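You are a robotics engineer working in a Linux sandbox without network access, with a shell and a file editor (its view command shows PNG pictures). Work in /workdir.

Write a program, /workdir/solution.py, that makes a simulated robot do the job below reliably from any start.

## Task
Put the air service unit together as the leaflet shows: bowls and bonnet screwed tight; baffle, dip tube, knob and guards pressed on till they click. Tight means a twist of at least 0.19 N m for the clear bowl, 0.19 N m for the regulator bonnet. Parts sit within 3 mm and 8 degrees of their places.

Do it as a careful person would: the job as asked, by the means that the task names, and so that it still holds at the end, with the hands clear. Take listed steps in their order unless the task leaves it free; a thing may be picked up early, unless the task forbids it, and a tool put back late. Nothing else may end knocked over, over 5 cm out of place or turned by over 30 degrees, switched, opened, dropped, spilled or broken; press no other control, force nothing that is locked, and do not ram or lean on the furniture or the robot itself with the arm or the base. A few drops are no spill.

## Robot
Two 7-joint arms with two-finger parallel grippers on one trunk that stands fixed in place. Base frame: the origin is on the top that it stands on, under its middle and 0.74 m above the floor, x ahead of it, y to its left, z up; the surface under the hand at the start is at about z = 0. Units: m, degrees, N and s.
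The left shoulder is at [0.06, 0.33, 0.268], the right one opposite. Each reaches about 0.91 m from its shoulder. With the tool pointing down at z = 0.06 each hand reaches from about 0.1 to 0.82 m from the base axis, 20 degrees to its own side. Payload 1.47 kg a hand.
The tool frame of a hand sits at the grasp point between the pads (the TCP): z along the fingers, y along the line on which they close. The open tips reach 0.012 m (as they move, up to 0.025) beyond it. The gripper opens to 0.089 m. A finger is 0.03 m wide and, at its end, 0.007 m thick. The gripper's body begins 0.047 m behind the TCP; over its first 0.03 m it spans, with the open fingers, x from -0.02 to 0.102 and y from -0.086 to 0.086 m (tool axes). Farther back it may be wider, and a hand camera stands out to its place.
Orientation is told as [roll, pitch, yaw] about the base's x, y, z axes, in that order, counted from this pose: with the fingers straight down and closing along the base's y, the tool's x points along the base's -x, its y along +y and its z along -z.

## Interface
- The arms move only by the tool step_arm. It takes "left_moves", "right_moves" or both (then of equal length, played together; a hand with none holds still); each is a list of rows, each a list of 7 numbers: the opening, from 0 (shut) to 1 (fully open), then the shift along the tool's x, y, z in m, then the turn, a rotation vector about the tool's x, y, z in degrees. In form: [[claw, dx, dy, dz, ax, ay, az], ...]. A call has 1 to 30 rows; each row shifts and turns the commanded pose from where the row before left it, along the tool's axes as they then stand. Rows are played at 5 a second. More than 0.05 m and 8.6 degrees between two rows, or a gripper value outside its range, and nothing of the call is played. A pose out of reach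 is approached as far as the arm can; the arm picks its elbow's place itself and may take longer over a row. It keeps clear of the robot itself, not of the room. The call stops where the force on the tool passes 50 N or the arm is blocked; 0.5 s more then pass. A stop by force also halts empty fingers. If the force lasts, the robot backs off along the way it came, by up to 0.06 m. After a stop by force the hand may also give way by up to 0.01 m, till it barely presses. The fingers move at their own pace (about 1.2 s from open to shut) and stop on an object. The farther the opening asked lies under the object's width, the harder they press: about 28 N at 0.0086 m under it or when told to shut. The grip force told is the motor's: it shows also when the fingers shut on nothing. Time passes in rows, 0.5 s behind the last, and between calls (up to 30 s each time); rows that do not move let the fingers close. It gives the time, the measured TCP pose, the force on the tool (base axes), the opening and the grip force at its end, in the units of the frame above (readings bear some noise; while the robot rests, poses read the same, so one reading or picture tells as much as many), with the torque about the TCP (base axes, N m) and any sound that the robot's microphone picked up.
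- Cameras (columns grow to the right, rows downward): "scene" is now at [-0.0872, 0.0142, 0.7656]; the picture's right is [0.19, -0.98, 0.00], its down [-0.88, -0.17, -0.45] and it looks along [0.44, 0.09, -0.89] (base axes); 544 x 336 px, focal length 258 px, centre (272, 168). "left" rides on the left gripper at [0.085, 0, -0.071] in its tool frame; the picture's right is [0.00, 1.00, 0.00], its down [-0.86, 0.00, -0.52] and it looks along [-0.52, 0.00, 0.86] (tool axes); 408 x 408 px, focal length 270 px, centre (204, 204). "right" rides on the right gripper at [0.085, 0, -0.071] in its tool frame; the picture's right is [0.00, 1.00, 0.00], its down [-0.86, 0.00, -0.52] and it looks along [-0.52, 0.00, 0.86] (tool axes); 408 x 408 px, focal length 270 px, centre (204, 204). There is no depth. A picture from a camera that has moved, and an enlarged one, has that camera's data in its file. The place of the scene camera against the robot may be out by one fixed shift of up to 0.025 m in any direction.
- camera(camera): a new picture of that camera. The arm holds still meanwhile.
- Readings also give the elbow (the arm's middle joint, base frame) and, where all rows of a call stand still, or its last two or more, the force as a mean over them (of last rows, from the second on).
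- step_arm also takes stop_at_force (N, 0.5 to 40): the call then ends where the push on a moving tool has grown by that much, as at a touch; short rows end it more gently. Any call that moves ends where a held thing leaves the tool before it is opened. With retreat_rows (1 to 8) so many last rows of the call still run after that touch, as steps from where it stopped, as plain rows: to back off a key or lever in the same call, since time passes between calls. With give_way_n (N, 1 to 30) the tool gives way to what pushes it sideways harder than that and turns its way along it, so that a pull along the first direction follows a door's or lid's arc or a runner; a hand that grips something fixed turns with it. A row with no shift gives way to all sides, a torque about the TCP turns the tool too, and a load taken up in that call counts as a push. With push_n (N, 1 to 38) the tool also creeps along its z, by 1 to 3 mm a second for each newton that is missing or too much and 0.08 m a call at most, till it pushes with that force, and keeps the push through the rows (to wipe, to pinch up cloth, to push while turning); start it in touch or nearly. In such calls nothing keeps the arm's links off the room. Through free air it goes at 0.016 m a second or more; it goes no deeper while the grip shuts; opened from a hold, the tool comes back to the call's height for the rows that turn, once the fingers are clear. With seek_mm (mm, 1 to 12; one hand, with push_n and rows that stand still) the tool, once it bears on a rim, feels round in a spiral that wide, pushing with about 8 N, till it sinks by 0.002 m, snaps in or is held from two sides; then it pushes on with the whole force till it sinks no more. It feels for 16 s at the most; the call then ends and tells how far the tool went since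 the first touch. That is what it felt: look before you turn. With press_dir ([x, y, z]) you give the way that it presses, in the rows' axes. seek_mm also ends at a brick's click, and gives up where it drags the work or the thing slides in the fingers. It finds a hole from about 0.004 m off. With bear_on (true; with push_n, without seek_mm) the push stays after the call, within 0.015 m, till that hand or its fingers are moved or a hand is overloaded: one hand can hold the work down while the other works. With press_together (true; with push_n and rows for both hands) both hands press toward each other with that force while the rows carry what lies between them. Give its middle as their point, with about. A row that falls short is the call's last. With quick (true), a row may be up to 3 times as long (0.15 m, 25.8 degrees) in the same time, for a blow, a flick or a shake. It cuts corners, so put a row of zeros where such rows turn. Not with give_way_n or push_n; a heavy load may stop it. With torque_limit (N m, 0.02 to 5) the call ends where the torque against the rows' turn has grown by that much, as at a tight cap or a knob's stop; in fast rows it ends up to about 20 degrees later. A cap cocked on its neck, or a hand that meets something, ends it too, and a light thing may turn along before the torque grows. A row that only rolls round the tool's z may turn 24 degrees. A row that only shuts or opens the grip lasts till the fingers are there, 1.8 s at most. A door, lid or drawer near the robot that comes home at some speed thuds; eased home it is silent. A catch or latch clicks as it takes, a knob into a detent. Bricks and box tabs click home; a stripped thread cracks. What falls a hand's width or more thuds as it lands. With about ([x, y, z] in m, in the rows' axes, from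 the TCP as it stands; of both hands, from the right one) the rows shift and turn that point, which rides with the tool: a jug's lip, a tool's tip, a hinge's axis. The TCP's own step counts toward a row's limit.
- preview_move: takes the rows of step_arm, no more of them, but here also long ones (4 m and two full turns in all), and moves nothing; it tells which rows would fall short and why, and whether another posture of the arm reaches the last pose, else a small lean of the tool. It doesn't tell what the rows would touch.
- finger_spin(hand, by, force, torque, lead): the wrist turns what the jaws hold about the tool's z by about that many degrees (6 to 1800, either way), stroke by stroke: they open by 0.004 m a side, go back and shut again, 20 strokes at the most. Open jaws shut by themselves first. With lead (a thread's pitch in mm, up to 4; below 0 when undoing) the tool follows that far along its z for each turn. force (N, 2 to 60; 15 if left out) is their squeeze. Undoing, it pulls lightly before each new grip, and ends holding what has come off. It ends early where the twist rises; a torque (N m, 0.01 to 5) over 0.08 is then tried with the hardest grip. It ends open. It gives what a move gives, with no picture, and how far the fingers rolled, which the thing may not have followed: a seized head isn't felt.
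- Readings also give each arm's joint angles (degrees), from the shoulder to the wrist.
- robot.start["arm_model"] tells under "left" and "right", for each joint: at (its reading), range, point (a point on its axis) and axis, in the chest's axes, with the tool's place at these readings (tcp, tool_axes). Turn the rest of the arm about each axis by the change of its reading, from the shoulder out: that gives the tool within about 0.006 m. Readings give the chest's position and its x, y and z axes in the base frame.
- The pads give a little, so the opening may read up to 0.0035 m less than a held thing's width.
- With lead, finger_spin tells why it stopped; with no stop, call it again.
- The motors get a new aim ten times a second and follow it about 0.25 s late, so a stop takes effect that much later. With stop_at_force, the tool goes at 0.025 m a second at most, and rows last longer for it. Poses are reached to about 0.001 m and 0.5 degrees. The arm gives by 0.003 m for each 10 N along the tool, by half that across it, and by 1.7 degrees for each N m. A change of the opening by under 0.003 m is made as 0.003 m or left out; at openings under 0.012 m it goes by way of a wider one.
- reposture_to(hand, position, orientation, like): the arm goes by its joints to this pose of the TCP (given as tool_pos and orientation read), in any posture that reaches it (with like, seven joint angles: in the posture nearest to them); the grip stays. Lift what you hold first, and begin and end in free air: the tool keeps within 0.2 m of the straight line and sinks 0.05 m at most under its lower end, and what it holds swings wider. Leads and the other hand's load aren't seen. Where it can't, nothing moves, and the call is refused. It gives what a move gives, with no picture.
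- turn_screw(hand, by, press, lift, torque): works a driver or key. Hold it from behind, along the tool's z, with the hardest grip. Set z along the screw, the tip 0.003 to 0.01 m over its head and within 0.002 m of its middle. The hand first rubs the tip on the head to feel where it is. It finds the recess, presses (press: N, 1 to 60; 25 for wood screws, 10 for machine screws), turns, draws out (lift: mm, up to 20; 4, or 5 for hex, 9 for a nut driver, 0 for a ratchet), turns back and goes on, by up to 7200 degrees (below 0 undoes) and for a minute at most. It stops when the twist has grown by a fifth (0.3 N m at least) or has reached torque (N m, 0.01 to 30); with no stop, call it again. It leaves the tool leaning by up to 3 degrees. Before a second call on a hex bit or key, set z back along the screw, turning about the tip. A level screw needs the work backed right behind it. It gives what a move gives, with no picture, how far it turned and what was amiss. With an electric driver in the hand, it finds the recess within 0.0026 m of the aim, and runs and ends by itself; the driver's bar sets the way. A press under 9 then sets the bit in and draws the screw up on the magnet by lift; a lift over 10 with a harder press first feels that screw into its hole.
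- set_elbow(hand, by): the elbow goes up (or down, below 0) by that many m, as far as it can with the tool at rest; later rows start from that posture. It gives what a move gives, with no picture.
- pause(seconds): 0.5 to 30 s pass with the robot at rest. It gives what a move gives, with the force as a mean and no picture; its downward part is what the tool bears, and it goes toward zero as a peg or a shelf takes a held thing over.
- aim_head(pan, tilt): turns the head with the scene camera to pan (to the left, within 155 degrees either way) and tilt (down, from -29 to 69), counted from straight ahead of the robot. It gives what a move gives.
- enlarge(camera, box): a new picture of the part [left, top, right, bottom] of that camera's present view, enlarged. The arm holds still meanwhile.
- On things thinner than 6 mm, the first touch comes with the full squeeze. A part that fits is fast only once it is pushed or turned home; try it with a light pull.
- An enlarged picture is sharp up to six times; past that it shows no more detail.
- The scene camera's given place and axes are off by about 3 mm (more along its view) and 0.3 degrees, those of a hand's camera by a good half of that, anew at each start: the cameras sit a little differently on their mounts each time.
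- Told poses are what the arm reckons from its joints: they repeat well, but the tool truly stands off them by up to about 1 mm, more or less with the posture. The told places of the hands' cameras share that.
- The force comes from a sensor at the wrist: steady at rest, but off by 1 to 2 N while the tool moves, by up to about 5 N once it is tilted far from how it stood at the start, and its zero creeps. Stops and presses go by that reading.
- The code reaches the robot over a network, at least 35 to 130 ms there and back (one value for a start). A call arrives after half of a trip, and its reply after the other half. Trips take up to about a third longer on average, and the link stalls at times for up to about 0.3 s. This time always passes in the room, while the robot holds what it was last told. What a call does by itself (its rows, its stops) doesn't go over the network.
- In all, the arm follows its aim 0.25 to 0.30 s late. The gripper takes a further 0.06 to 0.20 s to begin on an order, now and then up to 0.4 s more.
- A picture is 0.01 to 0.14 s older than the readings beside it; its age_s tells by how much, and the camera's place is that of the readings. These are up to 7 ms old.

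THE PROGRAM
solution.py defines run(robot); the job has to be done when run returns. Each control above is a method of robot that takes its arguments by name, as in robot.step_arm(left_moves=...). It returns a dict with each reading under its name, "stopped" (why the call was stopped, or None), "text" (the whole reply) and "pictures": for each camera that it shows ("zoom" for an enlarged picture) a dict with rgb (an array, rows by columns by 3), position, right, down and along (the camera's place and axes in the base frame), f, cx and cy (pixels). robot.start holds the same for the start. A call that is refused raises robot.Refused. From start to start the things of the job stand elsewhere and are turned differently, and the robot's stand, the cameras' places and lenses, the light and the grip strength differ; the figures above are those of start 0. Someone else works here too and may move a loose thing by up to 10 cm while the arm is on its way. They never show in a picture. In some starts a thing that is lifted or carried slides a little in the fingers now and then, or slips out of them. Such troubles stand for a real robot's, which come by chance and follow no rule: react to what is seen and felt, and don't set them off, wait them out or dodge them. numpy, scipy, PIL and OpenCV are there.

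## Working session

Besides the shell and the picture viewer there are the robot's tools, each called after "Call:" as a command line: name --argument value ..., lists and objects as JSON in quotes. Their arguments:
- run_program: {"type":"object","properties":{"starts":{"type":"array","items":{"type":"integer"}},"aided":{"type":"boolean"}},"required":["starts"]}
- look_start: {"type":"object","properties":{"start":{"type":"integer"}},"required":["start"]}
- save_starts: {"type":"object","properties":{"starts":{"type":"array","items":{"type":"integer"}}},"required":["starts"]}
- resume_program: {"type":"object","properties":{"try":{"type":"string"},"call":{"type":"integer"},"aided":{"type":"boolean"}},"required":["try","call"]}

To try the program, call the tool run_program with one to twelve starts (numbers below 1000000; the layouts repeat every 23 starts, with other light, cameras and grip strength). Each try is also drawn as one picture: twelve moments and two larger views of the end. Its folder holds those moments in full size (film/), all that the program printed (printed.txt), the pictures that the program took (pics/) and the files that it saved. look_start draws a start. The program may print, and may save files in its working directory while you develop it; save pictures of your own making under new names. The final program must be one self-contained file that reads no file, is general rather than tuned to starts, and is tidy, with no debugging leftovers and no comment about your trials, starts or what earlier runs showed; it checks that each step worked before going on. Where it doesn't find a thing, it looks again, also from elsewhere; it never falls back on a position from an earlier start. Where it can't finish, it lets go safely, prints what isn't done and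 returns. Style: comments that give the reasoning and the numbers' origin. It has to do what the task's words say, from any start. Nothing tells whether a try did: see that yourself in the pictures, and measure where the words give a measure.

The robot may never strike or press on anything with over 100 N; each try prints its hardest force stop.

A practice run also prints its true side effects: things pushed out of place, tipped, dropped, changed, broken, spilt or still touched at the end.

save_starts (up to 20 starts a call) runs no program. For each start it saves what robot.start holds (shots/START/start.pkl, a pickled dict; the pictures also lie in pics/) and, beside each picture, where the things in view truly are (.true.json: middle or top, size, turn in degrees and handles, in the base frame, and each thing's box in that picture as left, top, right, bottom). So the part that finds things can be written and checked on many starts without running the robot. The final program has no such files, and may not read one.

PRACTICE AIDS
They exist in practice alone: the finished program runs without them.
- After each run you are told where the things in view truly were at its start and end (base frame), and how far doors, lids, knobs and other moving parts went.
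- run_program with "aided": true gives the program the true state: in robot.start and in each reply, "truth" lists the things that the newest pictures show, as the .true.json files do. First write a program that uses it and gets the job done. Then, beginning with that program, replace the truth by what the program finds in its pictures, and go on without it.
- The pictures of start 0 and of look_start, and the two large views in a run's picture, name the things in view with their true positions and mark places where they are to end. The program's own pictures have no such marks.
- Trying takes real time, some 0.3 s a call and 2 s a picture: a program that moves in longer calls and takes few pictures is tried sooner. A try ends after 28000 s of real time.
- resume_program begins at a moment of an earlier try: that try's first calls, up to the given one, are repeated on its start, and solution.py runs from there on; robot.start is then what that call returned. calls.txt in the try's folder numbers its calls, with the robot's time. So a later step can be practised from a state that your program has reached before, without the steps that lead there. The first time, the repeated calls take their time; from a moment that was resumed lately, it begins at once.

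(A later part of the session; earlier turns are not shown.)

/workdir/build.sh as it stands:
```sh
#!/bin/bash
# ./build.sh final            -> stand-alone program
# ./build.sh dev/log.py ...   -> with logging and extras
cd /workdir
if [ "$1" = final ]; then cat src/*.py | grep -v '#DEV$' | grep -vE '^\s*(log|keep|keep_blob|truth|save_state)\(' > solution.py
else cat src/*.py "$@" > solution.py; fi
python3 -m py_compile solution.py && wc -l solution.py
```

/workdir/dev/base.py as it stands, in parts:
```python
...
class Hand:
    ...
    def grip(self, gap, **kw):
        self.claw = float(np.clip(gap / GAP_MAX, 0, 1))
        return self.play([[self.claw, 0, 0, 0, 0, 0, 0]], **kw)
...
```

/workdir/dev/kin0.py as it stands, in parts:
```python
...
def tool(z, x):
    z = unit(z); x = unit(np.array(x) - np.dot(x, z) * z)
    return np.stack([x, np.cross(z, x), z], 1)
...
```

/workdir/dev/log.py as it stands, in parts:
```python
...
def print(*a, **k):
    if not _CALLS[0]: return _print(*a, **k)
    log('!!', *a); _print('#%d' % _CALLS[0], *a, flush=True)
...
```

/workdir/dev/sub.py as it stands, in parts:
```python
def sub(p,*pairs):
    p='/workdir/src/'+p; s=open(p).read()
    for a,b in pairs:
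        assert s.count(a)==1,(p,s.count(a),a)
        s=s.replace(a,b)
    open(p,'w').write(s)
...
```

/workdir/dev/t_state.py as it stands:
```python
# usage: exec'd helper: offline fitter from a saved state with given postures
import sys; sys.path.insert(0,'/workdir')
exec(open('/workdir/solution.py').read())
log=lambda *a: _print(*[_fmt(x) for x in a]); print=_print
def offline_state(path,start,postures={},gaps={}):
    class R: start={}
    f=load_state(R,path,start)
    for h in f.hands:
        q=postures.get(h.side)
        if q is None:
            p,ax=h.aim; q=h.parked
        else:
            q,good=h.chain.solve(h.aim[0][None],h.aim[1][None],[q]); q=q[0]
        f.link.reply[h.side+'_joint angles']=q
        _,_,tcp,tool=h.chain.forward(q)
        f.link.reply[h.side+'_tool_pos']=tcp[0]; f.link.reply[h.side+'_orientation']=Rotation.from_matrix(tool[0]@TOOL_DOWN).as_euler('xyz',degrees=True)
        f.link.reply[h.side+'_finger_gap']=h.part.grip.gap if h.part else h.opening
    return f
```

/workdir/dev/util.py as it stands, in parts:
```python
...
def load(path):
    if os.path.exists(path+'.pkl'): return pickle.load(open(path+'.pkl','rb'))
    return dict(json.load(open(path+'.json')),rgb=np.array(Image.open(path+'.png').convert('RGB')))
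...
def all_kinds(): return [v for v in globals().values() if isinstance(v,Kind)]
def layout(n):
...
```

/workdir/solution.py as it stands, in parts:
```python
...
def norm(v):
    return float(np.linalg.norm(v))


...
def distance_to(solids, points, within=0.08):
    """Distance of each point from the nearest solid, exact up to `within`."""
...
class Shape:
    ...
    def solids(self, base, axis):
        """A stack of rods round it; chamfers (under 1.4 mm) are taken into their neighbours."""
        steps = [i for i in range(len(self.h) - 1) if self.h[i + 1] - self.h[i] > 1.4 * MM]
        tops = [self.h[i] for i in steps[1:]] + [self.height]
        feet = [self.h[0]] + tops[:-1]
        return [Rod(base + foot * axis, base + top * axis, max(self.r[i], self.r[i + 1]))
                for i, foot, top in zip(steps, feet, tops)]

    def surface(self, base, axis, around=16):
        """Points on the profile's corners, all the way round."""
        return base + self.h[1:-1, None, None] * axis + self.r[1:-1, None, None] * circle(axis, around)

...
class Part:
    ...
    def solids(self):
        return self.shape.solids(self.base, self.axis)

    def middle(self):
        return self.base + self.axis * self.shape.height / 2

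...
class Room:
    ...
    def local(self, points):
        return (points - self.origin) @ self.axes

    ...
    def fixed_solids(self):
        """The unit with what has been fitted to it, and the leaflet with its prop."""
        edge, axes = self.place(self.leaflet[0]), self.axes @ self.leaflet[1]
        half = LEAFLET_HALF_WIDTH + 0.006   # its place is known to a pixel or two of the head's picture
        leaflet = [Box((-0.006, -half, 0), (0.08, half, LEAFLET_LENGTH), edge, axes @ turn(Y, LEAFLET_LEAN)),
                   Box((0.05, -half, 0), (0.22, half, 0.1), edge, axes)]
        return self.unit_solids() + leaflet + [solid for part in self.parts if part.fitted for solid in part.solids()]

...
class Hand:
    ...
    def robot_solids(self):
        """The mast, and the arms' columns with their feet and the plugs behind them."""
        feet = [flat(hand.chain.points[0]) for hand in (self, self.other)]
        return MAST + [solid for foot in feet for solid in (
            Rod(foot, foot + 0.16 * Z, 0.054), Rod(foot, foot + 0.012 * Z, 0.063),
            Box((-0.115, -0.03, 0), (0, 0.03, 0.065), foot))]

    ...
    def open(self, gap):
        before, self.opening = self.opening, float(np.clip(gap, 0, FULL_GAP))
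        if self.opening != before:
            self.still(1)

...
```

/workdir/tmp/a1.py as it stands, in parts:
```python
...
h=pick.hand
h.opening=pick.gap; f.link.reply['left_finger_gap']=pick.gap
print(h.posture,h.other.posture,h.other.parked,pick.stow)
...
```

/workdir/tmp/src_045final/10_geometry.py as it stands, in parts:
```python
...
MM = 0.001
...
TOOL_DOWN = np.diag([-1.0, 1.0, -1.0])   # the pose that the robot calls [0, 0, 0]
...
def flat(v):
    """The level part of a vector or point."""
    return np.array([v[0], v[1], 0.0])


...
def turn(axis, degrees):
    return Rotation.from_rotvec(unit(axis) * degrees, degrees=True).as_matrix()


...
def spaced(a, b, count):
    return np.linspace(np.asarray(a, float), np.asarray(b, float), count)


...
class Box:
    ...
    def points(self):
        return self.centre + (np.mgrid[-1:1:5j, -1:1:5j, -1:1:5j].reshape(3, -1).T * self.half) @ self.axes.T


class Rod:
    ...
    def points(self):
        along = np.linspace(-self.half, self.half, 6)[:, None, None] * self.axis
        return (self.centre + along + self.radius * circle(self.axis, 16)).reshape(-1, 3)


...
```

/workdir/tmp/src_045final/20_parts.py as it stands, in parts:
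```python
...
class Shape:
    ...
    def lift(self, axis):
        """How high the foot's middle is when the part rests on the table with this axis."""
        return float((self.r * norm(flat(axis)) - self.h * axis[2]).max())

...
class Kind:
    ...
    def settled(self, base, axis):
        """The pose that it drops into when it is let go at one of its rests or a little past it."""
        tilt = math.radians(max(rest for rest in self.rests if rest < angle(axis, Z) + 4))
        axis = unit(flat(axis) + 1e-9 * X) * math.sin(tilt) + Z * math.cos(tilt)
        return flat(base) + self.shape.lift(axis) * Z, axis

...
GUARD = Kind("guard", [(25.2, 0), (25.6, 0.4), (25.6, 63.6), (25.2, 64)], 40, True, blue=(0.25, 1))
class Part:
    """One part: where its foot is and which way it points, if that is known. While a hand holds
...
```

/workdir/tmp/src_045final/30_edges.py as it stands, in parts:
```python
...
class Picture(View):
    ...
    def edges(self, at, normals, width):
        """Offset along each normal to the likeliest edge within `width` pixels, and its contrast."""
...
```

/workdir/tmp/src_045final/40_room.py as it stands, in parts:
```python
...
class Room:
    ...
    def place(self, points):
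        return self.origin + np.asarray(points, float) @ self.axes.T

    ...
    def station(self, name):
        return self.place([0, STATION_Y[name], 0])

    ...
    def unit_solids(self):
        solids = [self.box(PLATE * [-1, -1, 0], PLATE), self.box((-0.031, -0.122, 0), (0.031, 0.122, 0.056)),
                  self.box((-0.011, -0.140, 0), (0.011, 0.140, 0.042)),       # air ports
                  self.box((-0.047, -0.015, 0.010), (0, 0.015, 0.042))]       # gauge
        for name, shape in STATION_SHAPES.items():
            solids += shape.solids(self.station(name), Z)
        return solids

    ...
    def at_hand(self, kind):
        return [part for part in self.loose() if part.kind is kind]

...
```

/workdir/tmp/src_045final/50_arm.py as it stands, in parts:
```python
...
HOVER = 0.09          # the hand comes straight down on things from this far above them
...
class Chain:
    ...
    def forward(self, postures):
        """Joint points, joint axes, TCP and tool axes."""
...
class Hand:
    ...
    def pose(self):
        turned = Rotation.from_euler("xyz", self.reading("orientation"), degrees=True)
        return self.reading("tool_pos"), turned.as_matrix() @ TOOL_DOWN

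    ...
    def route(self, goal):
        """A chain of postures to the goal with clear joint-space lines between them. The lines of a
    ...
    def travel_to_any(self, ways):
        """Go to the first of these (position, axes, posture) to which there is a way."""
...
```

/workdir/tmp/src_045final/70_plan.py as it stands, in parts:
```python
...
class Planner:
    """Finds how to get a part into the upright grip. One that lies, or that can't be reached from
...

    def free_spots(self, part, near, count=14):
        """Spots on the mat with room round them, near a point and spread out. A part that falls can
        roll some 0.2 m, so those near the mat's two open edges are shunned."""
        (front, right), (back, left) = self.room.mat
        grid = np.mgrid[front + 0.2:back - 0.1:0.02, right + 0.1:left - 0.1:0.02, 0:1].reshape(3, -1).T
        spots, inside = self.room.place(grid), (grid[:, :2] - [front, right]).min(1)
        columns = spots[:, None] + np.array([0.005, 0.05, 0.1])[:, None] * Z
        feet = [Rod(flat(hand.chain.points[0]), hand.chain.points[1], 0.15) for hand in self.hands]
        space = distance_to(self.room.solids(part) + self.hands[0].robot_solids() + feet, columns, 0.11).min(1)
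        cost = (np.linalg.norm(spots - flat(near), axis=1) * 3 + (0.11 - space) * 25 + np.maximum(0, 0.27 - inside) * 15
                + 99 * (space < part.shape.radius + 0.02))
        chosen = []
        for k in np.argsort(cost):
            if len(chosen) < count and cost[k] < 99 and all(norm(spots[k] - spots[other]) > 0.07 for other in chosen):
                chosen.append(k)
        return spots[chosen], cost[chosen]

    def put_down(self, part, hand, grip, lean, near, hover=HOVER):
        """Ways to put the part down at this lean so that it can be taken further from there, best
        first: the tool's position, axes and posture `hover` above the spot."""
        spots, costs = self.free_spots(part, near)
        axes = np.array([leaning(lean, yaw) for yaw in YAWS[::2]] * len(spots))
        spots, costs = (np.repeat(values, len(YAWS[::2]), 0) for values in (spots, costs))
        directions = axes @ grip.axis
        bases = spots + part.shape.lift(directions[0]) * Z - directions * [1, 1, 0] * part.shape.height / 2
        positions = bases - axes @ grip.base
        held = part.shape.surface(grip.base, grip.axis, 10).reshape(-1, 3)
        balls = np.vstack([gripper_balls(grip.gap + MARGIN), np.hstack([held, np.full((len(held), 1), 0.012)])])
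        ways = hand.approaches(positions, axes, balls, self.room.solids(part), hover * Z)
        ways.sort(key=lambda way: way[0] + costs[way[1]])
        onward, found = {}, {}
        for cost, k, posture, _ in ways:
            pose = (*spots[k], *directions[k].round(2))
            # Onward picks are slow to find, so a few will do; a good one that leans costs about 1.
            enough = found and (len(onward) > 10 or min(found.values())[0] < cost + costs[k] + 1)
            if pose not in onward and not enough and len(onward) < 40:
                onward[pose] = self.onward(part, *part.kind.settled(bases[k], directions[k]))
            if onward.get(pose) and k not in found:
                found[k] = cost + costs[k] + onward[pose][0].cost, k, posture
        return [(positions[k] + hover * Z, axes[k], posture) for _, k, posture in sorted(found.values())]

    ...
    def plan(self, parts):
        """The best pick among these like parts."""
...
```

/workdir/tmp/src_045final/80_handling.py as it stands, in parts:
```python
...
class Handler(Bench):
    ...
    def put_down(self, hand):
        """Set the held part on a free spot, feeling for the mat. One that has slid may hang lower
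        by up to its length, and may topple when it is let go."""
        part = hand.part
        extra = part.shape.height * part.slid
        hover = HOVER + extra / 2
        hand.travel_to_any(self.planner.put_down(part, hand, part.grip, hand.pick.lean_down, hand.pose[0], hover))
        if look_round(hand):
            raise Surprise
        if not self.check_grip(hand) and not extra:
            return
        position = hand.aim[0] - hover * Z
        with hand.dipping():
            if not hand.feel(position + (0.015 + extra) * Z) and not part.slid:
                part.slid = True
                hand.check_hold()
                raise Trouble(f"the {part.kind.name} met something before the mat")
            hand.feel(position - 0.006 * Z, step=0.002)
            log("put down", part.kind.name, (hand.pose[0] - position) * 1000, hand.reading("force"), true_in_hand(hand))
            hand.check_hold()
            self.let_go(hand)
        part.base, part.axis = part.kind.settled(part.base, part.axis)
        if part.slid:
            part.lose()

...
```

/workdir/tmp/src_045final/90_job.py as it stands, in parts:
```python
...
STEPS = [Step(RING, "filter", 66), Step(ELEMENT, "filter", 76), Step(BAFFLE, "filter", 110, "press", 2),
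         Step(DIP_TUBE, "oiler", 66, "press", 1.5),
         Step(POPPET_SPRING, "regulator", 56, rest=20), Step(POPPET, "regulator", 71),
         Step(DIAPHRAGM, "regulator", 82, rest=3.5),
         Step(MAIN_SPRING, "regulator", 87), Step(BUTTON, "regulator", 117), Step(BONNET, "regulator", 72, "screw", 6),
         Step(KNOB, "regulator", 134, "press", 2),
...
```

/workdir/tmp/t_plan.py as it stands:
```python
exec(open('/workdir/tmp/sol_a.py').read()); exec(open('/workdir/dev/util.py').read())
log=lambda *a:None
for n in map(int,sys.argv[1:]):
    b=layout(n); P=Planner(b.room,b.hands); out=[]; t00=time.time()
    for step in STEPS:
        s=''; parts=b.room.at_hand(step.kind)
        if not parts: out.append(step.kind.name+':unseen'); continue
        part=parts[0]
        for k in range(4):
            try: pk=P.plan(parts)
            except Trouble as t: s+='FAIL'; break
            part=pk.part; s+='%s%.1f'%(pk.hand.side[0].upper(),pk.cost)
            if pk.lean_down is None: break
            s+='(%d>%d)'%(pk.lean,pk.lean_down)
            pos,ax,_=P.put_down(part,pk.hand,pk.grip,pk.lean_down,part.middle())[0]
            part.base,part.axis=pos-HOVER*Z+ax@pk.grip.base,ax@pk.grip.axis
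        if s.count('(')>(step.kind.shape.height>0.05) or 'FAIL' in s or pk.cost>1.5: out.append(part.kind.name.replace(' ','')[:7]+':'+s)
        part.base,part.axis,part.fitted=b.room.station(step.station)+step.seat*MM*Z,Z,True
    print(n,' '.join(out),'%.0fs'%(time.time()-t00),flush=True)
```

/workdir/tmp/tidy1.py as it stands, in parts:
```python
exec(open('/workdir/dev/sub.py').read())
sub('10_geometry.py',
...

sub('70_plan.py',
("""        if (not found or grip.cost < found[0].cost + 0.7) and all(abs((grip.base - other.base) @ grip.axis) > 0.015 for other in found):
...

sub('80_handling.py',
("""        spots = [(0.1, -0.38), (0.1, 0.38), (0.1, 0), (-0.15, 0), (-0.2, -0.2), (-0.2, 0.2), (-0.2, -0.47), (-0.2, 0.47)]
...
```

View /workdir/tmp/ends.png

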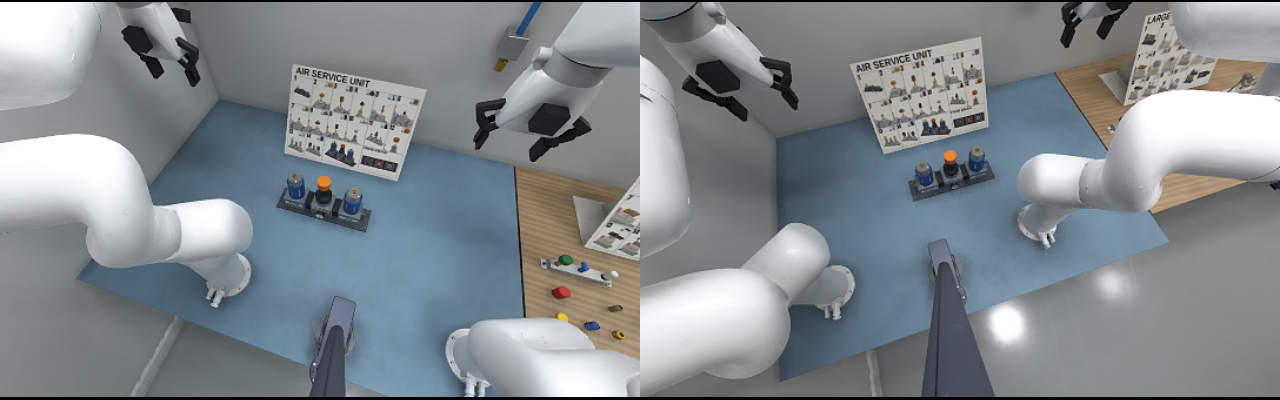

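```bash
cd /workdir; grep -l "no clear way\|can't get where" runs/04[234]_*/log.txt; for d in 042_start83 044_start146 044_start147; do echo == $d; grep -B2 -A1 "no clear way\|can't get where" runs/$d/log.txt | cut -c1-260 | head -24; done; grep -h "plan knob" runs/04[23]_start{60,83,106}/log.txt 2>/dev/null | cut -c1-240
```

```text
runs/042_start83/log.txt
runs/044_start144/log.txt
runs/044_start146/log.txt
runs/044_start147/log.txt
runs/044_start152/log.txt
== 042_start83
#128 identify [0.1449, -0.1663, 0.01] 0.0596 0.0000 0.8645 bowl [0.1293, -0.2049, 0.022] [0.3829, 0.9238, 0.0]
#128 plan swirl ring right 3.0945 -30 -30 [14.75, 0.0, 27.34] 34.0000 42.0000 [-0.0165, -0.0165, 0.0869] None [128.52, 11.2, -35.0, 132.1, -42.12, 24.57, -93.28] [-38.1, -39.8, 33.3, 115.2, 21.1, 99.1, -7.9]
#133 !! swirl ring: the right arm finds no clear way
#133 plan swirl ring right 3.2314 45 45 [-16.35, 0.0, 26.83] 34.0000 42.0000 [0.0089, -0.0333, 0.0831] None [67.71, 14.38, 0.0, 147.28, -53.97, -31.98, 21.08] [-38.1, -39.8, 33.3, 115.2, 21.1, 99.1, -7.9]
--
#541 sits bonnet [-0.11, 0.17, -1.56] 0.8476 TRUE [0.054, -0.1471] z[72.0, 148.0] tilt 0
#541 plan knob left 1.3822 -15 -15 [3.56, 0.0, 29.55] 38.0000 52.0000 [0.0, 0.0, 0.09] None [100.75, 13.94, 0.0, 121.24, -20.33, 38.02, -108.9] [-26.0, -26.4, 0.5, 113.7, 0.4, 92.8, -25.4]
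#546 !! knob: the left arm finds no clear way
#546 plan knob right 1.7265 -30 -30 [14.75, 0.0, 27.4] 38.0000 52.0000 [0.0, 0.0, 0.09] None [136.97, -35.79, 0.0, 166.78, -13.99, 76.41, -21.4] [-38.1, -39.8, 33.3, 115.2, 21.1, 99.1, -7.9]
== 044_start146
#294 identify [0.4094, -0.2695, 0.01] 0.0162 0.4392
#294 plan dip tube left 3.3222 60 -34 [17.27, 0.0, 62.99] 14.0000 28.0000 [0.0, 0.0, 0.09] None [73.72, 60.5, 0.0, 59.2, -68.75, 64.03, 110.81] [3.4, -32.3, 0.0, 118.0, 0.2, 94.0, 3.7]
#297 !! dip tube: the left arm finds no clear way
#297 plan dip tube right 3.8341 -30 64 [-38.45, 0.0, 45.75] 14.0000 28.0000 [0.0, 0.0, 0.09] None [21.51, -17.19, -35.0, 164.18, -58.64, 1.91, -138.24] [-12.3, -30.8, -0.6, 116.9, -0.1, 93.9, -13.0]
== 044_start147
#985 identify [0.251, 0.3367, 0.01] 0.0345 0.0000 0.9519 guard [0.2566, 0.3342, 0.0] [0.0, 0.0, 1.0]
#985 plan guard right 1.5383 0 None [0.0, 0.0, 63.14] 51.2000 65.2000 [0.0, 0.0, 0.09] None [88.79, 57.27, -35.0, 49.03, 29.3, 80.46, 47.75] [-0.9, -32.1, -0.7, 117.8, -0.2, 94.3, -1.4]
#988 !! guard: the right arm finds no clear way
#988 plan guard right 1.5385 0 None [0.0, 0.0, 63.14] 51.2000 65.2000 [0.0, 0.0, 0.09] None [88.79, 57.27, -35.0, 49.03, 29.3, 80.46, 77.75] [-0.9, -32.1, -0.7, 117.8, -0.2, 94.3, -1.4]
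#988 !! guard: the right arm finds no clear way
#988 plan guard right 1.5387 0 None [0.0, 0.0, 63.14] 51.2000 65.2000 [0.0, 0.0, 0.09] None [88.79, 57.27, -35.0, 49.03, 29.3, 80.46, 17.75] [-0.9, -32.1, -0.7, 117.8, -0.2, 94.3, -1.4]
#988 !! guard: the right arm finds no clear way
#988 plan guard left 2.0672 -30 60 [-28.43, 0.0, 28.89] 51.2000 65.2000 [0.0, 0.0, 0.09] None [98.69, -40.09, 0.0, 168.28, -14.95, 78.68, -23.91] [-7.0, -31.6, -0.5, 117.5, -0.2, 94.3, -7.5]
#541 plan knob left 1.3822 -15 -15 [3.56, 0.0, 29.55] 38.0000 52.0000 [0.0, 0.0, 0.09] None [100.75, 13.94, 0.0, 121.24, -20.33, 38.02, -108.9] [-26.0, -26.4, 0.5, 113.7, 0.4, 92.8, -25.4]
#546 plan knob right 1.7265 -30 -30 [14.75, 0.0, 27.4] 38.0000 52.0000 [0.0, 0.0, 0.09] None [136.97, -35.79, 0.0, 166.78, -13.99, 76.41, -21.4] [-38.1, -39.8, 33.3, 115.2, 21.1, 99.1, -7.9]
#580 plan knob right 0.5846 0 None [0.0, 0.0, 28.78] 38.0000 52.0000 [0.0, 0.0, 0.09] None [-17.71, -33.59, 0.0, 166.33, -0.01, 47.26, -62.7] [-38.1, -39.8, 33.3, 115.2, 21.1, 99.1, -7.9]
```

```bash
cd /workdir; cat dev/t_cover.py; cat dev/t_plan.py; ls shots | tr '\n' ' '; ls tmp | head -80 | tr '\n' ' '
```

```text
__name__='x'; exec(open('/workdir/dev/t_sweep.py').read())
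seed=int(sys.argv[1]); rng=np.random.default_rng(seed); N=int(sys.argv[2]); where=sys.argv[3].split(',')
path,lay=(('038_start34/state329',11),('038_start55/state164',9))[seed%2]
f=offline_state(path,lay); kinds=[s.kind for s in STEPS[:-1]]; bad=0
for n in range(N):
    kind=kinds[rng.integers(len(kinds))]; tilt=rng.choice([r for r in kind.rests]); w=where[rng.integers(len(where))]
    axis=turn(Z,rng.uniform(0,360))@turn(Y,tilt)@Z; phi=rng.uniform(-120,120); gap=rng.uniform(0,0.015)
    part=Part(kind); part.axis=axis; old=f.room.parts
    if w=='mast': c,d=np.zeros(3),heading(phi); sol=[Rod((0,0,0),(0,0,0.1),0.045)]
    elif w=='base': c,d=flat(f.hands[n%2].chain.points[0]),heading(phi); sol=[Rod(c,c+0.1*Z,0.063)]
    elif w=='unit': c,d=f.room.place([0,rng.uniform(-.12,.12),0]),heading(phi*1.5); sol=f.room.unit_solids()
    elif w=='leaf': c,d=f.room.place(f.room.leaflet[0]+[0.01,rng.uniform(-.2,.2),0]),-f.room.axes[:,0]; sol=f.room.fixed_solids()
    elif w=='wall': c,d=f.room.place([rng.uniform(-.3,.3),0.6,0]),-f.room.axes[:,1]; sol=[f.room.box((-2,0.6,-1),(2,2,2))]
    for r in np.arange(0,0.3,0.001):
        part.base=c+r*d+kind.shape.lift(axis)*Z-flat(axis)*kind.shape.height/2
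        skin=kind.shape.surface(part.base,axis).reshape(-1,3)
        if distance_to(sol,np.vstack([skin,part.middle()])).min()>gap: break
    f.room.parts=[p for p in old if p.kind is not kind or p.fitted]
    f.room.parts=[p for p in f.room.parts if p.fitted or p.base is not None and norm(p.middle()-part.middle())>0.08]+[part]
    if distance_to(f.room.solids(part)+f.hands[0].robot_solids()[1:],skin).min()<-0.002: f.room.parts=old; continue
    print(w,kind.name,'tilt',tilt,'phi %.0f gap %.0f'%(phi,gap*1000),part.middle().round(3),end='')
    bad+=report(f,kind) is None; sys.stdout.flush()
    f.room.parts=old
print('bad',bad,'of',N)
exec(open('/workdir/solution.py').read()); exec(open('/workdir/dev/util.py').read())
log=lambda *a:None
for n in map(int,sys.argv[1:]):
    b=layout(n); P=Planner(b.room,b.hands); out=[]; t00=time.time()
    for step in STEPS:
        s=''; parts=b.room.at_hand(step.kind)
        if not parts: out.append(step.kind.name+':unseen'); continue
        part=parts[0]
        for k in range(4):
            try: pk=P.plan(parts)
            except Trouble as t: s+='FAIL'; break
            part=pk.part; s+='%s%.1f'%(pk.hand.side[0].upper(),pk.cost)
            if pk.lean_down is None: break
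            s+='(%d>%d)'%(pk.lean,pk.lean_down)
            pos,ax,_=P.put_down(part,pk.hand,pk.grip,pk.lean_down,part.middle())[0]
            part.base,part.axis=pos-HOVER*Z+ax@pk.grip.base,ax@pk.grip.axis
        if s.count('(')>(step.kind.shape.height>0.05) or 'FAIL' in s or pk.cost>1.5: out.append(part.kind.name.replace(' ','')[:7]+':'+s)
        part.base,part.axis,part.fitted=b.room.station(step.station)+step.seat*MM*Z,Z,True
    print(n,' '.join(out),'%.0fs'%(time.time()-t00),flush=True)
0 1 10 11 12 13 14 15 16 17 18 19 2 3 4 5 6 7 8 9 a1.py after.txt after2.txt before.txt c0.txt c1.txt cap.py cap2.py cap3.py coil.py coil2.py dia.py ed.py ed1.py ends.png fw.py g.png g.py guard.py guard2.py guard3.py guard_s.pkl m.png mv.npy mv.py mv2.py mv3.py nw.py p.py plan1.txt plan_new.txt plan_old.txt ps.out ps.py ps.txt ps2.py psb.out psb.py rec5.txt reca.txt rests.py slips.py sol_a.py solution_045.py src_027 src_029 src_030 src_032 src_038 src_040 src_042 src_045 src_045final t.py t3.py t4.py t_plan.py tidy1.py v.py vb.py w.py w2.py wall.png wb.pkl wb.py wb2.py wb3.py 
```

Call:
save_starts --starts '[20,21,22]'

```text
shots/20: start.pkl, pics/000_scene.true.json, pics/000_right.true.json, pics/000_left.true.json
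shots/21: start.pkl, pics/000_scene.true.json, pics/000_right.true.json, pics/000_left.true.json
shots/22: start.pkl, pics/000_scene.true.json, pics/000_right.true.json, pics/000_left.true.json
```

```bash
cd /workdir; cat dev/util.py | head -60; cat dev/t_sweep.py; tail -3 tmp/c0.txt tmp/c1.txt | cut -c1-200; grep -c . tmp/c0.txt tmp/c1.txt
```

```text
import pickle,json,glob,os,sys,time
from PIL import Image
def load(path):
    if os.path.exists(path+'.pkl'): return pickle.load(open(path+'.pkl','rb'))
    return dict(json.load(open(path+'.json')),rgb=np.array(Image.open(path+'.png').convert('RGB')))
def dots(pic,pts,col=(255,0,0),im=None):
    im=pic.rgb.copy() if im is None else im
    for u,v in pic.pixels(pts):
        if 0<=u<im.shape[1] and 0<=v<im.shape[0]: im[int(v),int(u)]=col
    return im
def grid(tiles,cols,path='/workdir/pics/a.png',scale=1):
    h=max(t.shape[0] for t in tiles);w=max(t.shape[1] for t in tiles)
    W=np.zeros((h*((len(tiles)+cols-1)//cols),w*cols,3),np.uint8)
    for k,t in enumerate(tiles): W[k//cols*h:k//cols*h+t.shape[0],k%cols*w:k%cols*w+t.shape[1]]=t
    if scale!=1: W=cv2.resize(W,None,fx=scale,fy=scale,interpolation=cv2.INTER_AREA)
    Image.fromarray(W).save(path)
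def label(im,t):
    im=np.ascontiguousarray(im); cv2.putText(im,t,(3,14),0,0.5,(255,0,255)); return im
TRUE={'swirl ring':'swirl ring','filter element':'filter element','filter baffle':'baffle','dip tube':'dip tube','poppet spring':'poppet spring','brass poppet':'poppet','regulator diaphragm':'diaphragm','main spring':'main spring','spring button':'spring button','regulator bonnet':'bonnet','regulator knob':'knob','clear bowl':'bowl','bowl guard':'guard'}
def offline(s,e=None):
    class R: start=dict(s['start'])
    b=Bench(R); b.room=Room(s['origin'],s['axes'])
    for h in b.hands: h.room=b.room
    return b
def restore(b,e):
    for h,q in zip(b.hands,e['postures']): b.link.reply[h.side+'_joint angles']=q
    h=b.hands[e['side']=='right']
    _,_,tcp,tool=h.chain.forward(h.posture)
    b.link.reply[h.side+'_tool_pos']=tcp[0]; b.link.reply[h.side+'_orientation']=Rotation.from_matrix(tool[0]@TOOL_DOWN).as_euler('xyz',degrees=True)
    return h
def all_kinds(): return [v for v in globals().values() if isinstance(v,Kind)]
def layout(n):
    st=pickle.load(open('/workdir/shots/%d/start.pkl'%n,'rb')); things={}
    for f in glob.glob('/workdir/shots/%d/pics/*.true.json'%n):
        for t in json.load(open(f))['things']: things[t['name'],tuple(t['centre'])]=t
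    class R: start=dict(st)
    b=Bench(R); _,o,ax=guess_unit(Picture(st['pictures']['scene']))
    pic=Picture(st['pictures']['scene']); room=Room(o,ax); room.origin,room.axes,_=fit_unit(room,pic,0.02); *room.leaflet,_=fit_leaflet(room,pic)
    room.origin=np.array([0.348 if room.origin[0]>0.323 else 0.298, round((room.origin[1]+0.01)/0.05)*0.05-0.01,0]); room.axes=np.eye(3); b.room=room
    K={k.name:k for k in all_kinds()}
    for t in things.values():
        if t['name'] not in TRUE: continue
        p=Part(K[TRUE[t['name']]]); tilt=min(p.kind.rests,key=lambda r:abs(r-t['tilt']))
        p.axis=turn(Z,t['yaw'])@turn(Y,tilt)@Z; p.base=flat(np.array(t['centre'])-p.axis*p.shape.height/2)+p.shape.lift(p.axis)*Z
        b.room.parts.append(p)
    for h in b.hands: h.room=b.room
    for h in b.hands:
        side=-h.chain.mirror; y=np.clip(b.room.origin[1]+side*0.36,-0.5,0.5)
        spots=[(x,y-side*i,0.40) for i in (0,0.05,0.1) for x in (0.36,0.44)]
        o=h.options(np.array(spots),[leaning(0,0)]*6,least=-1); o.sort(key=lambda q:q[0]+0.15*q[1])
        h.parked=o[0][2]; b.link.reply[h.side+'_joint angles']=h.parked
    for h in b.hands: set_stows(h)
    return b
def set_stows(h):
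    _,_,tcp,tool=h.chain.forward(h.parked)
    aside=h.options([tcp[0]+[0.12,0,0.06]],[tool[0]],swings=(-150,-100,-50,50,100,150))
    h.stows=[h.parked]+[q for _,_,q in aside]
exec(open('/workdir/dev/t_state.py').read())
def report(f,kind):
    t=time.time()
    try: p=f.planner.plan(f.room.at_hand(kind))
    except Trouble as e: print('   NONE',round(time.time()-t,1)); return None
    h=p.hand; balls=gripper_balls(p.gap)
    pts=np.array([p.position()+s*(p.sweep if p.sweep is not None else p.rise) for s in np.linspace(0,1,20)])
    c=carried(balls,pts,np.tile(p.axes,(20,1,1)))
    raw=min((np.hypot(*(c-x.chain.points[0]).transpose(2,0,1)[:2])-balls[:,3]).min() for x in f.hands)
    print('  ',h.side,'cost %.2f'%p.cost,'sweep',None if p.sweep is None else p.sweep.round(3),'lean',p.lean,p.lean_down,'z',p.axes[:,2].round(2),'x',p.axes[:,0].round(2),'raw %.0f'%(raw*1000),p.posture.round(),'%.1fs'%(time.time()-t))
    return p
if __name__=='__main__':
    for path,lay,kind in (('038_start34/state329',11,POPPET_SPRING),('038_start34/state425',11,POPPET_SPRING),('038_start55/state213',9,BAFFLE)):
        f=offline_state(path,lay)
        if not f.room.at_hand(kind):
            part=next(p for p in f.room.parts if p.kind is kind)
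            part.base,part.axis=(np.array([0.031,-0.2544,0]),Z) if lay==11 else (np.array([0.0012,0.073,0.0155]),unit([0.7637,-0.4432,-0.4695]))
        print(path)
        for k in range(4):
            p=report(f,kind)
            if p is None: break
            f.planner.failures.append(p)
tmp/c0.txt:61
tmp/c1.txt:61tail: option used in invalid context -- 3
```

```bash
cd /workdir; ./build.sh dev/log.py >/dev/null; cp solution.py tmp/sol_dev.py; cp tmp/solution_045.py solution.py; cat > tmp/a2.py <<'E'
exec(open('/workdir/tmp/sol_dev.py').read()); exec(open('/workdir/dev/util.py').read())
log=lambda *a:None; print=_print
out={}
for n in range(23):
    b=layout(n); r=b.room; S=b.hands[0].robot_solids()
    d=[(distance_to(S,p.shape.surface(p.base,p.axis).reshape(-1,3),0.3).min(),p.kind.name) for p in r.parts]
    pp=min(distance_to(q.solids(),p.shape.surface(p.base,p.axis).reshape(-1,3),0.3).min() for p in r.parts for q in r.parts if norm(p.middle()-q.middle())>0.01)
    fx=min(distance_to(r.fixed_solids(),p.shape.surface(p.base,p.axis).reshape(-1,3),0.3).min() for p in r.parts)
    L=np.array([r.local(p.middle()) for p in r.parts])
    print(n,r.origin[:2],len(r.parts),'robot',[(round(x*1000),k[:8]) for x,k in sorted(d)[:2]],'pp %.0f fixed %.0f'%(pp*1000,fx*1000),L.min(0)[:2].round(2),L.max(0)[:2].round(2))
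    out[n]=dict(origin=r.origin,leaflet=r.leaflet,parts=[(p.kind.name,r.local(p.middle()),p.axis) for p in r.parts])
pickle.dump(out,open('/workdir/tmp/layouts.pkl','wb'))
E
timeout 550 python3 tmp/a2.py
```

```text
0 [0.348 0.14 ] 13 robot [(60, 'knob'), (76, 'bowl')] pp 38 fixed 18 [-0.25 -0.28] [0.23 0.35]
1 [ 0.348 -0.06 ] 14 robot [(53, 'main spr'), (115, 'filter e')] pp 22 fixed 3 [-0.24 -0.35] [0.14 0.4 ]
2 [ 0.348 -0.01 ] 15 robot [(60, 'swirl ri'), (74, 'bowl')] pp 45 fixed 7 [-0.24 -0.47] [0.11 0.39]
3 [0.348 0.04 ] 15 robot [(77, 'bonnet'), (99, 'bowl')] pp 32 fixed 3 [-0.22 -0.4 ] [0.17 0.35]
4 [0.348 0.04 ] 14 robot [(31, 'bowl'), (98, 'guard')] pp 33 fixed 22 [-0.22 -0.37] [0.18 0.35]
5 [ 0.298 -0.01 ] 12 robot [(3, 'bowl'), (20, 'bowl')] pp 34 fixed 18 [-0.27 -0.31] [0.11 0.38]
6 [ 0.298 -0.11 ] 15 robot [(71, 'bowl'), (73, 'spring b')] pp 28 fixed 18 [-0.21 -0.4 ] [0.12 0.52]
7 [0.348 0.04 ] 15 robot [(37, 'diaphrag'), (94, 'bowl')] pp 38 fixed 4 [-0.17 -0.51] [0.23 0.31]
8 [0.348 0.04 ] 15 robot [(44, 'bowl'), (87, 'swirl ri')] pp 39 fixed 11 [-0.24 -0.42] [0.13 0.36]
9 [ 0.298 -0.01 ] 14 robot [(36, 'diaphrag'), (36, 'guard')] pp 39 fixed 13 [-0.2  -0.43] [0.12 0.4 ]
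10 [0.348 0.04 ] 13 robot [(62, 'main spr'), (94, 'guard')] pp 40 fixed 16 [-0.24 -0.44] [0.13 0.33]
11 [0.298 0.09 ] 11 robot [(65, 'guard'), (82, 'diaphrag')] pp 63 fixed -2 [-0.25 -0.46] [0.18 0.38]
12 [0.348 0.09 ] 13 robot [(30, 'bowl'), (43, 'knob')] pp 25 fixed 23 [-0.21 -0.42] [0.14 0.31]
13 [0.348 0.14 ] 14 robot [(113, 'bowl'), (134, 'poppet')] pp 31 fixed 28 [-0.15 -0.42] [0.24 0.4 ]
14 [ 0.298 -0.11 ] 15 robot [(50, 'swirl ri'), (64, 'bowl')] pp 25 fixed 28 [-0.3  -0.45] [0.14 0.49]
15 [0.348 0.04 ] 15 robot [(43, 'diaphrag'), (77, 'bowl')] pp 38 fixed 24 [-0.18 -0.46] [0.22 0.45]
16 [0.298 0.09 ] 14 robot [(56, 'guard'), (68, 'diaphrag')] pp 29 fixed 0 [-0.27 -0.44] [0.19 0.38]
17 [0.348 0.04 ] 15 robot [(34, 'bowl'), (81, 'filter e')] pp 24 fixed 9 [-0.17 -0.36] [0.19 0.4 ]
18 [0.298 0.09 ] 13 robot [(28, 'baffle'), (47, 'swirl ri')] pp 26 fixed 6 [-0.23 -0.41] [0.17 0.36]
19 [0.348 0.04 ] 15 robot [(32, 'guard'), (87, 'bowl')] pp 34 fixed 6 [-0.19 -0.44] [0.22 0.46]
20 [ 0.298 -0.01 ] 13 robot [(57, 'main spr'), (78, 'guard')] pp 40 fixed 18 [-0.16 -0.37] [0.14 0.5 ]
21 [0.348 0.04 ] 15 robot [(53, 'bowl'), (110, 'guard')] pp 29 fixed 30 [-0.16 -0.43] [0.16 0.43]
22 [0.348 0.04 ] 13 robot [(34, 'baffle'), (80, 'main spr')] pp 35 fixed -6 [-0.25 -0.39] [0.18 0.34]
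```

```bash
cd /workdir; cat > dev/t_synth.py <<'E'
# synthetic layouts: does the planner (with routes) get every awkward part into the upright grip?
import sys
exec(open('/workdir/tmp/sol_dev.py').read()); exec(open('/workdir/dev/util.py').read())
log=lambda *a:None; print=_print
L=pickle.load(open('/workdir/tmp/layouts.pkl','rb')); K={k.name:k for k in all_kinds()}
pool={k:[(m,a) for l in L.values() for n,m,a in l['parts'] if n==k] for k in K}
def setq(h,q):
    r=h.link.reply; _,_,tcp,tool=h.chain.forward(q); r[h.side+'_joint angles']=q; r[h.side+'_tool_pos']=tcp[0]
    r[h.side+'_orientation']=Rotation.from_matrix(tool[0]@TOOL_DOWN).as_euler('xyz',degrees=True)
def skin(p): return p.shape.surface(p.base,p.axis).reshape(-1,3)
def make(seed):
    rng=np.random.default_rng(seed); b=layout(int(rng.integers(23))); r=b.room; r.parts=[]; S=b.hands[0].robot_solids()
    for h in b.hands: setq(h,h.parked)
    for step in STEPS:
        p=Part(step.kind)
        for _ in range(500):
            m,a=pool[p.kind.name][rng.integers(len(pool[p.kind.name]))]
            p.axis=turn(Z,rng.uniform(0,360))@a
            p.base=flat(r.place(m)+rng.normal(0,0.03,3)-p.axis*p.shape.height/2)+p.shape.lift(p.axis)*Z
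            pts=np.vstack([skin(p),spaced(p.base,p.base+p.axis*p.shape.height,6)])
            if distance_to(S,pts).min()>0.004 and distance_to(r.fixed_solids(),pts).min()>0.0 and distance_to(r.unit_solids(),pts).min()>0.02 and distance_to([s for q in r.parts for s in q.solids()],pts).min()>0.022: break
        r.parts.append(p)
    return b
def go(h,q): h.route(q); setq(h,q)
def park(h):
    if np.abs(h.posture-h.parked).max()>4: go(h,h.parked)
def fetch(b,P,kind):
    s=''
    for k in range(14):
        try: pk=P.plan(b.room.at_hand(kind)) if True else None
        except Trouble: return s+' NOPLAN',None
        h,part=pk.hand,pk.part; s+=' %s%.1f'%(h.side[0].upper(),pk.cost)+('' if part.kind is kind else '['+part.kind.name+']'); P.failures.append(pk)
        try:
            if pk.stow is not h.other.parked: park(h); h.other.parked=pk.stow
            park(h.other); h.link.reply[h.side+'_finger_gap']=pk.gap; part.base,part.axis=pk.end; go(h,pk.posture)
        except NoWay: s+='!noway'; continue
        if pk.sweep is not None: part.base=part.base+pk.sweep; s+='sweep'; continue
        P.failures.pop()
        if pk.lean_down is None: return s,part
        s+='(%d>%d)'%(pk.lean,pk.lean_down); part.grip=pk.grip; part.hand=h; h.part=part; h.link.reply[h.side+'_finger_gap']=pk.grip.gap
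        for t in range(3):
            for pos,ax,q in P.put_down(part,h,pk.grip,pk.lean_down,h.pose[0])[:5]:
                try: go(h,q); break
                except NoWay: s+='!'
            else: continue
            break
        else: h.part=part.hand=None; return s+' NODOWN',None
        h.part=part.hand=None; part.base,part.axis=part.kind.settled(pos-HOVER*Z+ax@pk.grip.base,ax@pk.grip.axis)
    return s+' TOOMANY',None
def trial(seed):
    b=make(seed); r=b.room; P=Planner(r,b.hands); out=[]; t0=time.time(); S=b.hands[0].robot_solids()
    for step in STEPS:
        parts=r.at_hand(step.kind); where=[(p,p.middle(),p.axis,distance_to(S,skin(p),0.3).min(),distance_to(r.fixed_solids(),skin(p)).min()) for p in parts]
        part=max(where,key=lambda w:min(w[3],w[4]))[0]
        w=next(w for w in where if w[0] is part)
        if w[3]<0.06 or w[4]<0.02 or w[1][0]<0.06 or r.local(w[1])[1]>0.48:
            keep_=[(p,p.base) for p in parts]
            s,got=fetch(b,P,step.kind)
            for p,base in keep_:
                if p.base is None: p.base=base
            part=got or part
            if got is None or '!' in s or 'sweep' in s or s.count('(')>1+(step.kind.shape.height>0.05):
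                out.append('\n   %s at %s axis %s robot %.0f fixed %.0f:%s'%(step.kind.name,w[1].round(3),w[2].round(2),w[3]*1000,w[4]*1000,s))
        part.base,part.axis,part.fitted=r.station(step.station)+step.seat*MM*Z,Z,True
    print(seed,r.origin[:2],'%.0fs'%(time.time()-t0),''.join(out),flush=True)
if __name__=='__main__':
    for seed in range(int(sys.argv[1]),int(sys.argv[2])): trial(seed)
E
export OMP_NUM_THREADS=1 OPENBLAS_NUM_THREADS=1; (nohup python3 dev/t_synth.py 0 100 > tmp/syn0.txt 2>&1 &); (nohup python3 dev/t_synth.py 100 200 > tmp/syn1.txt 2>&1 &); sleep 420; cat tmp/syn0.txt tmp/syn1.txt | cut -c1-220
```

```text
0 [0.348 0.04 ] 4s 
1 [0.348 0.04 ] 5s 
2 [0.348 0.04 ] 14s 
3 [0.298 0.09 ] 0s 
4 [0.298 0.09 ] 9s 
5 [0.348 0.04 ] 68s 
6 [0.348 0.04 ] 6s 
7 [0.348 0.04 ] 21s 
8 [0.298 0.09 ] 39s 
9 [ 0.298 -0.01 ] 17s 
10 [0.348 0.04 ] 2s 
11 [0.348 0.04 ] 7s 
12 [ 0.298 -0.11 ] 0s 
13 [ 0.298 -0.01 ] 24s 
   spring button at [0.048 0.05  0.005] axis [0. 0. 1.] robot 8 fixed 80: R3.1sweep L1.1
14 [0.348 0.04 ] 4s 
15 [0.348 0.04 ] 9s 
16 [0.348 0.09 ] 17s 
17 [0.348 0.04 ] 23s 
18 [ 0.298 -0.01 ] 6s 
19 [0.348 0.14 ] 0s 
20 [ 0.298 -0.01 ] 22s 
21 [ 0.298 -0.11 ] 51s 
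22 [0.348 0.04 ] 25s 
23 [0.348 0.14 ] 1s 
24 [0.348 0.04 ] 3s 
100 [0.348 0.04 ] 14s 
101 [0.348 0.04 ] 19s 
102 [0.348 0.04 ] 17s 
103 [0.348 0.09 ] 2s 
104 [0.298 0.09 ] 56s 
   guard at [0.449 0.277 0.026] axis [-0.11 -0.99  0.  ] robot 300 fixed 6: R1.1(0>0) NODOWN
105 [ 0.298 -0.11 ] 13s 
106 [0.348 0.09 ] 10s 
107 [ 0.348 -0.01 ] 11s 
108 [0.348 0.14 ] 15s 
109 [0.348 0.09 ] 6s 
110 [0.348 0.14 ] 3s 
111 [0.348 0.04 ] 3s 
112 [0.348 0.04 ] 119s 
   swirl ring at [0.119 0.269 0.005] axis [0. 0. 1.] robot 4 fixed 80: L3.2sweep R0.3[filter element](0>0) L0.8[guard](0>0) R4.4(-30>-30) R0.1
113 [ 0.298 -0.11 ] 30s 
114 [0.348 0.04 ] 0s 
115 [ 0.298 -0.11 ] 0s 
116 [ 0.298 -0.01 ] 44s 
117 [0.348 0.04 ] 16s 
118 [0.348 0.04 ] 6s 
```

```bash
cd /workdir; cat > tmp/a3.py <<'E'
__name__='x'; exec(open('/workdir/dev/t_synth.py').read())
_pd=Planner.put_down
def pd(self,part,hand,grip,lean,near,hover=HOVER):
    calls=[]; _on=self.onward
    self.onward=lambda *a:(calls.append(len(r:=_on(*a))),r)[1]
    t=time.time(); out=_pd(self,part,hand,grip,lean,near,hover); del self.onward
    if part.kind is GUARD: print('put_down',hand.side,hand.part is not None,near.round(3),len(out),calls,self.free_spots(part,near)[0][:,:2].round(2).tolist(),'%.0fs'%(time.time()-t),flush=True)
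    return out
Planner.put_down=pd
trial(104)
E
OMP_NUM_THREADS=1 timeout 550 python3 tmp/a3.py | cut -c1-600
```

```text
put_down right False [0.446 0.245 0.026] 7 [29, 35, 2, 39, 19, 29, 35] [[0.37, 0.35], [0.43, 0.41], [0.51, 0.43], [0.33, 0.41], [0.39, 0.47], [0.47, 0.49], [0.57, 0.47], [0.29, 0.47], [0.53, 0.53], [0.35, 0.53], [0.43, 0.55], [0.25, 0.53], [0.41, 0.25], [0.57, 0.39]] 12s
put_down right True [0.414 0.281 0.13 ] 0 [] [[0.37, 0.35], [0.41, 0.41], [0.33, 0.41], [0.49, 0.43], [0.37, 0.47], [0.45, 0.49], [0.57, 0.43], [0.29, 0.47], [0.53, 0.49], [0.33, 0.53], [0.41, 0.55], [0.49, 0.55], [0.25, 0.53], [0.57, 0.55]] 0s
put_down right True [0.414 0.281 0.13 ] 0 [] [[0.37, 0.35], [0.41, 0.41], [0.33, 0.41], [0.49, 0.43], [0.37, 0.47], [0.45, 0.49], [0.57, 0.43], [0.29, 0.47], [0.53, 0.49], [0.33, 0.53], [0.41, 0.55], [0.49, 0.55], [0.25, 0.53], [0.57, 0.55]] 0s
put_down right True [0.414 0.281 0.13 ] 0 [] [[0.37, 0.35], [0.41, 0.41], [0.33, 0.41], [0.49, 0.43], [0.37, 0.47], [0.45, 0.49], [0.57, 0.43], [0.29, 0.47], [0.53, 0.49], [0.33, 0.53], [0.41, 0.55], [0.49, 0.55], [0.25, 0.53], [0.57, 0.55]] 0s
104 [0.298 0.09 ] 95s 
   guard at [0.449 0.277 0.026] axis [-0.11 -0.99  0.  ] robot 300 fixed 6: R1.1(0>0) NODOWN
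```

```bash
cd /workdir; python3 - <<'E'
exec(open('/workdir/dev/sub.py').read())
sub('70_plan.py',
('''    def free_spots(self, part, near, count=14):
        """Spots on the mat with room round them, near a point and spread out. A part that falls can
        roll some 0.2 m, so those near the mat's two open edges are shunned."""
''','''    def free_spots(self, part, hand, near, count):
        """Spots on the mat with room round them, near a point and spread out. A hand that points
        down reaches 0.7 m from its shoulder, and a part that falls can roll some 0.2 m, so far
        spots are shunned, and those near the mat's two open edges."""
'''),
('''        cost = (np.linalg.norm(spots - flat(near), axis=1) * 3 + (0.11 - space) * 25 + np.maximum(0, 0.27 - inside) * 15
                + 99 * (space < part.shape.radius + 0.02))
''','''        carry, reach = (np.linalg.norm(spots - flat(point), axis=1) for point in (near, hand.chain.points[0]))
        cost = (carry * 3 + (0.11 - space) * 25 + (np.maximum(0, reach - 0.6) + np.maximum(0, 0.27 - inside)) * 15
                + 99 * (space < part.shape.radius + 0.02))
'''),
("def put_down(self, part, hand, grip, lean, near, hover=HOVER):","def put_down(self, part, hand, grip, lean, near, hover=HOVER, count=14):"),
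('''        """Ways to put the part down at this lean so that it can be taken further from there, best
        first: the tool's position, axes and posture `hover` above the spot."""
        spots, costs = self.free_spots(part, near)
''','''        """Ways to put the part down at this lean, on one of the `count` best spots, so that it can
        be taken further from there: the tool's position, axes and posture `hover` above the spot,
        best first."""
        spots, costs = self.free_spots(part, hand, near, count)
'''))
sub('80_handling.py',
('''        hand.travel_to_any(self.planner.put_down(part, hand, part.grip, hand.pick.lean_down, hand.pose[0], hover))
''','''        wish = part, hand, part.grip, hand.pick.lean_down, hand.pose[0], hover
        hand.travel_to_any(self.planner.put_down(*wish) or self.planner.put_down(*wish, count=60))
'''))
E
sleep 500; cat tmp/syn0.txt tmp/syn1.txt | grep -B1 "^   " | grep -v "^--" | cut -c1-220; wc -l tmp/syn?.txt
```

```text
13 [ 0.298 -0.01 ] 24s 
   spring button at [0.048 0.05  0.005] axis [0. 0. 1.] robot 8 fixed 80: R3.1sweep L1.1
45 [0.348 0.04 ] 29s 
   swirl ring at [0.134 0.377 0.005] axis [0. 0. 1.] robot 8 fixed 80: L0.9sweep L2.6(-30>-30) L0.6
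62 [0.348 0.04 ] 10s 
   poppet spring at [ 0.119 -0.381  0.007] axis [0. 0. 1.] robot 8 fixed 80: R2.5sweep L1.4(-30>-30) L0.1
104 [0.298 0.09 ] 56s 
   guard at [0.449 0.277 0.026] axis [-0.11 -0.99  0.  ] robot 300 fixed 6: R1.1(0>0) NODOWN
112 [0.348 0.04 ] 119s 
   swirl ring at [0.119 0.269 0.005] axis [0. 0. 1.] robot 4 fixed 80: L3.2sweep R0.3[filter element](0>0) L0.8[guard](0>0) R4.4(-30>-30) R0.1
121 [ 0.298 -0.11 ] 63s 
   filter element at [0.311 0.463 0.017] axis [0. 0. 1.] robot 208 fixed 80: R3.1!noway R3.8(-45>-45) L0.7
126 [ 0.298 -0.11 ] 52s 
   bowl at [0.096 0.096 0.022] axis [0.98 0.18 0.  ] robot 35 fixed 80: R1.5(-15>75)! L0.6
130 [0.298 0.09 ] 94s 
   bowl at [0.036 0.132 0.022] axis [-0.89  0.46  0.  ] robot 66 fixed 80: R2.2!noway L2.5(-45>45) L0.1
137 [0.298 0.09 ] 83s 
   guard at [-0.011  0.196  0.026] axis [-0.08 -1.    0.  ] robot 50 fixed 80: R1.3!noway L2.1(-30>-30) L1.0(-30>60) L0.4
138 [ 0.298 -0.11 ] 60s 
   swirl ring at [0.039 0.17  0.005] axis [0. 0. 1.] robot 82 fixed 80: R2.2!noway R2.2(-30>-30) R0.1
144 [0.348 0.04 ] 26s 
   diaphragm at [ 0.045 -0.244  0.01 ] axis [0. 0. 1.] robot 5 fixed 80: L6.0(-30>-30)! L0.1
  70 tmp/syn0.txt
  54 tmp/syn1.txt
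 124 total
```

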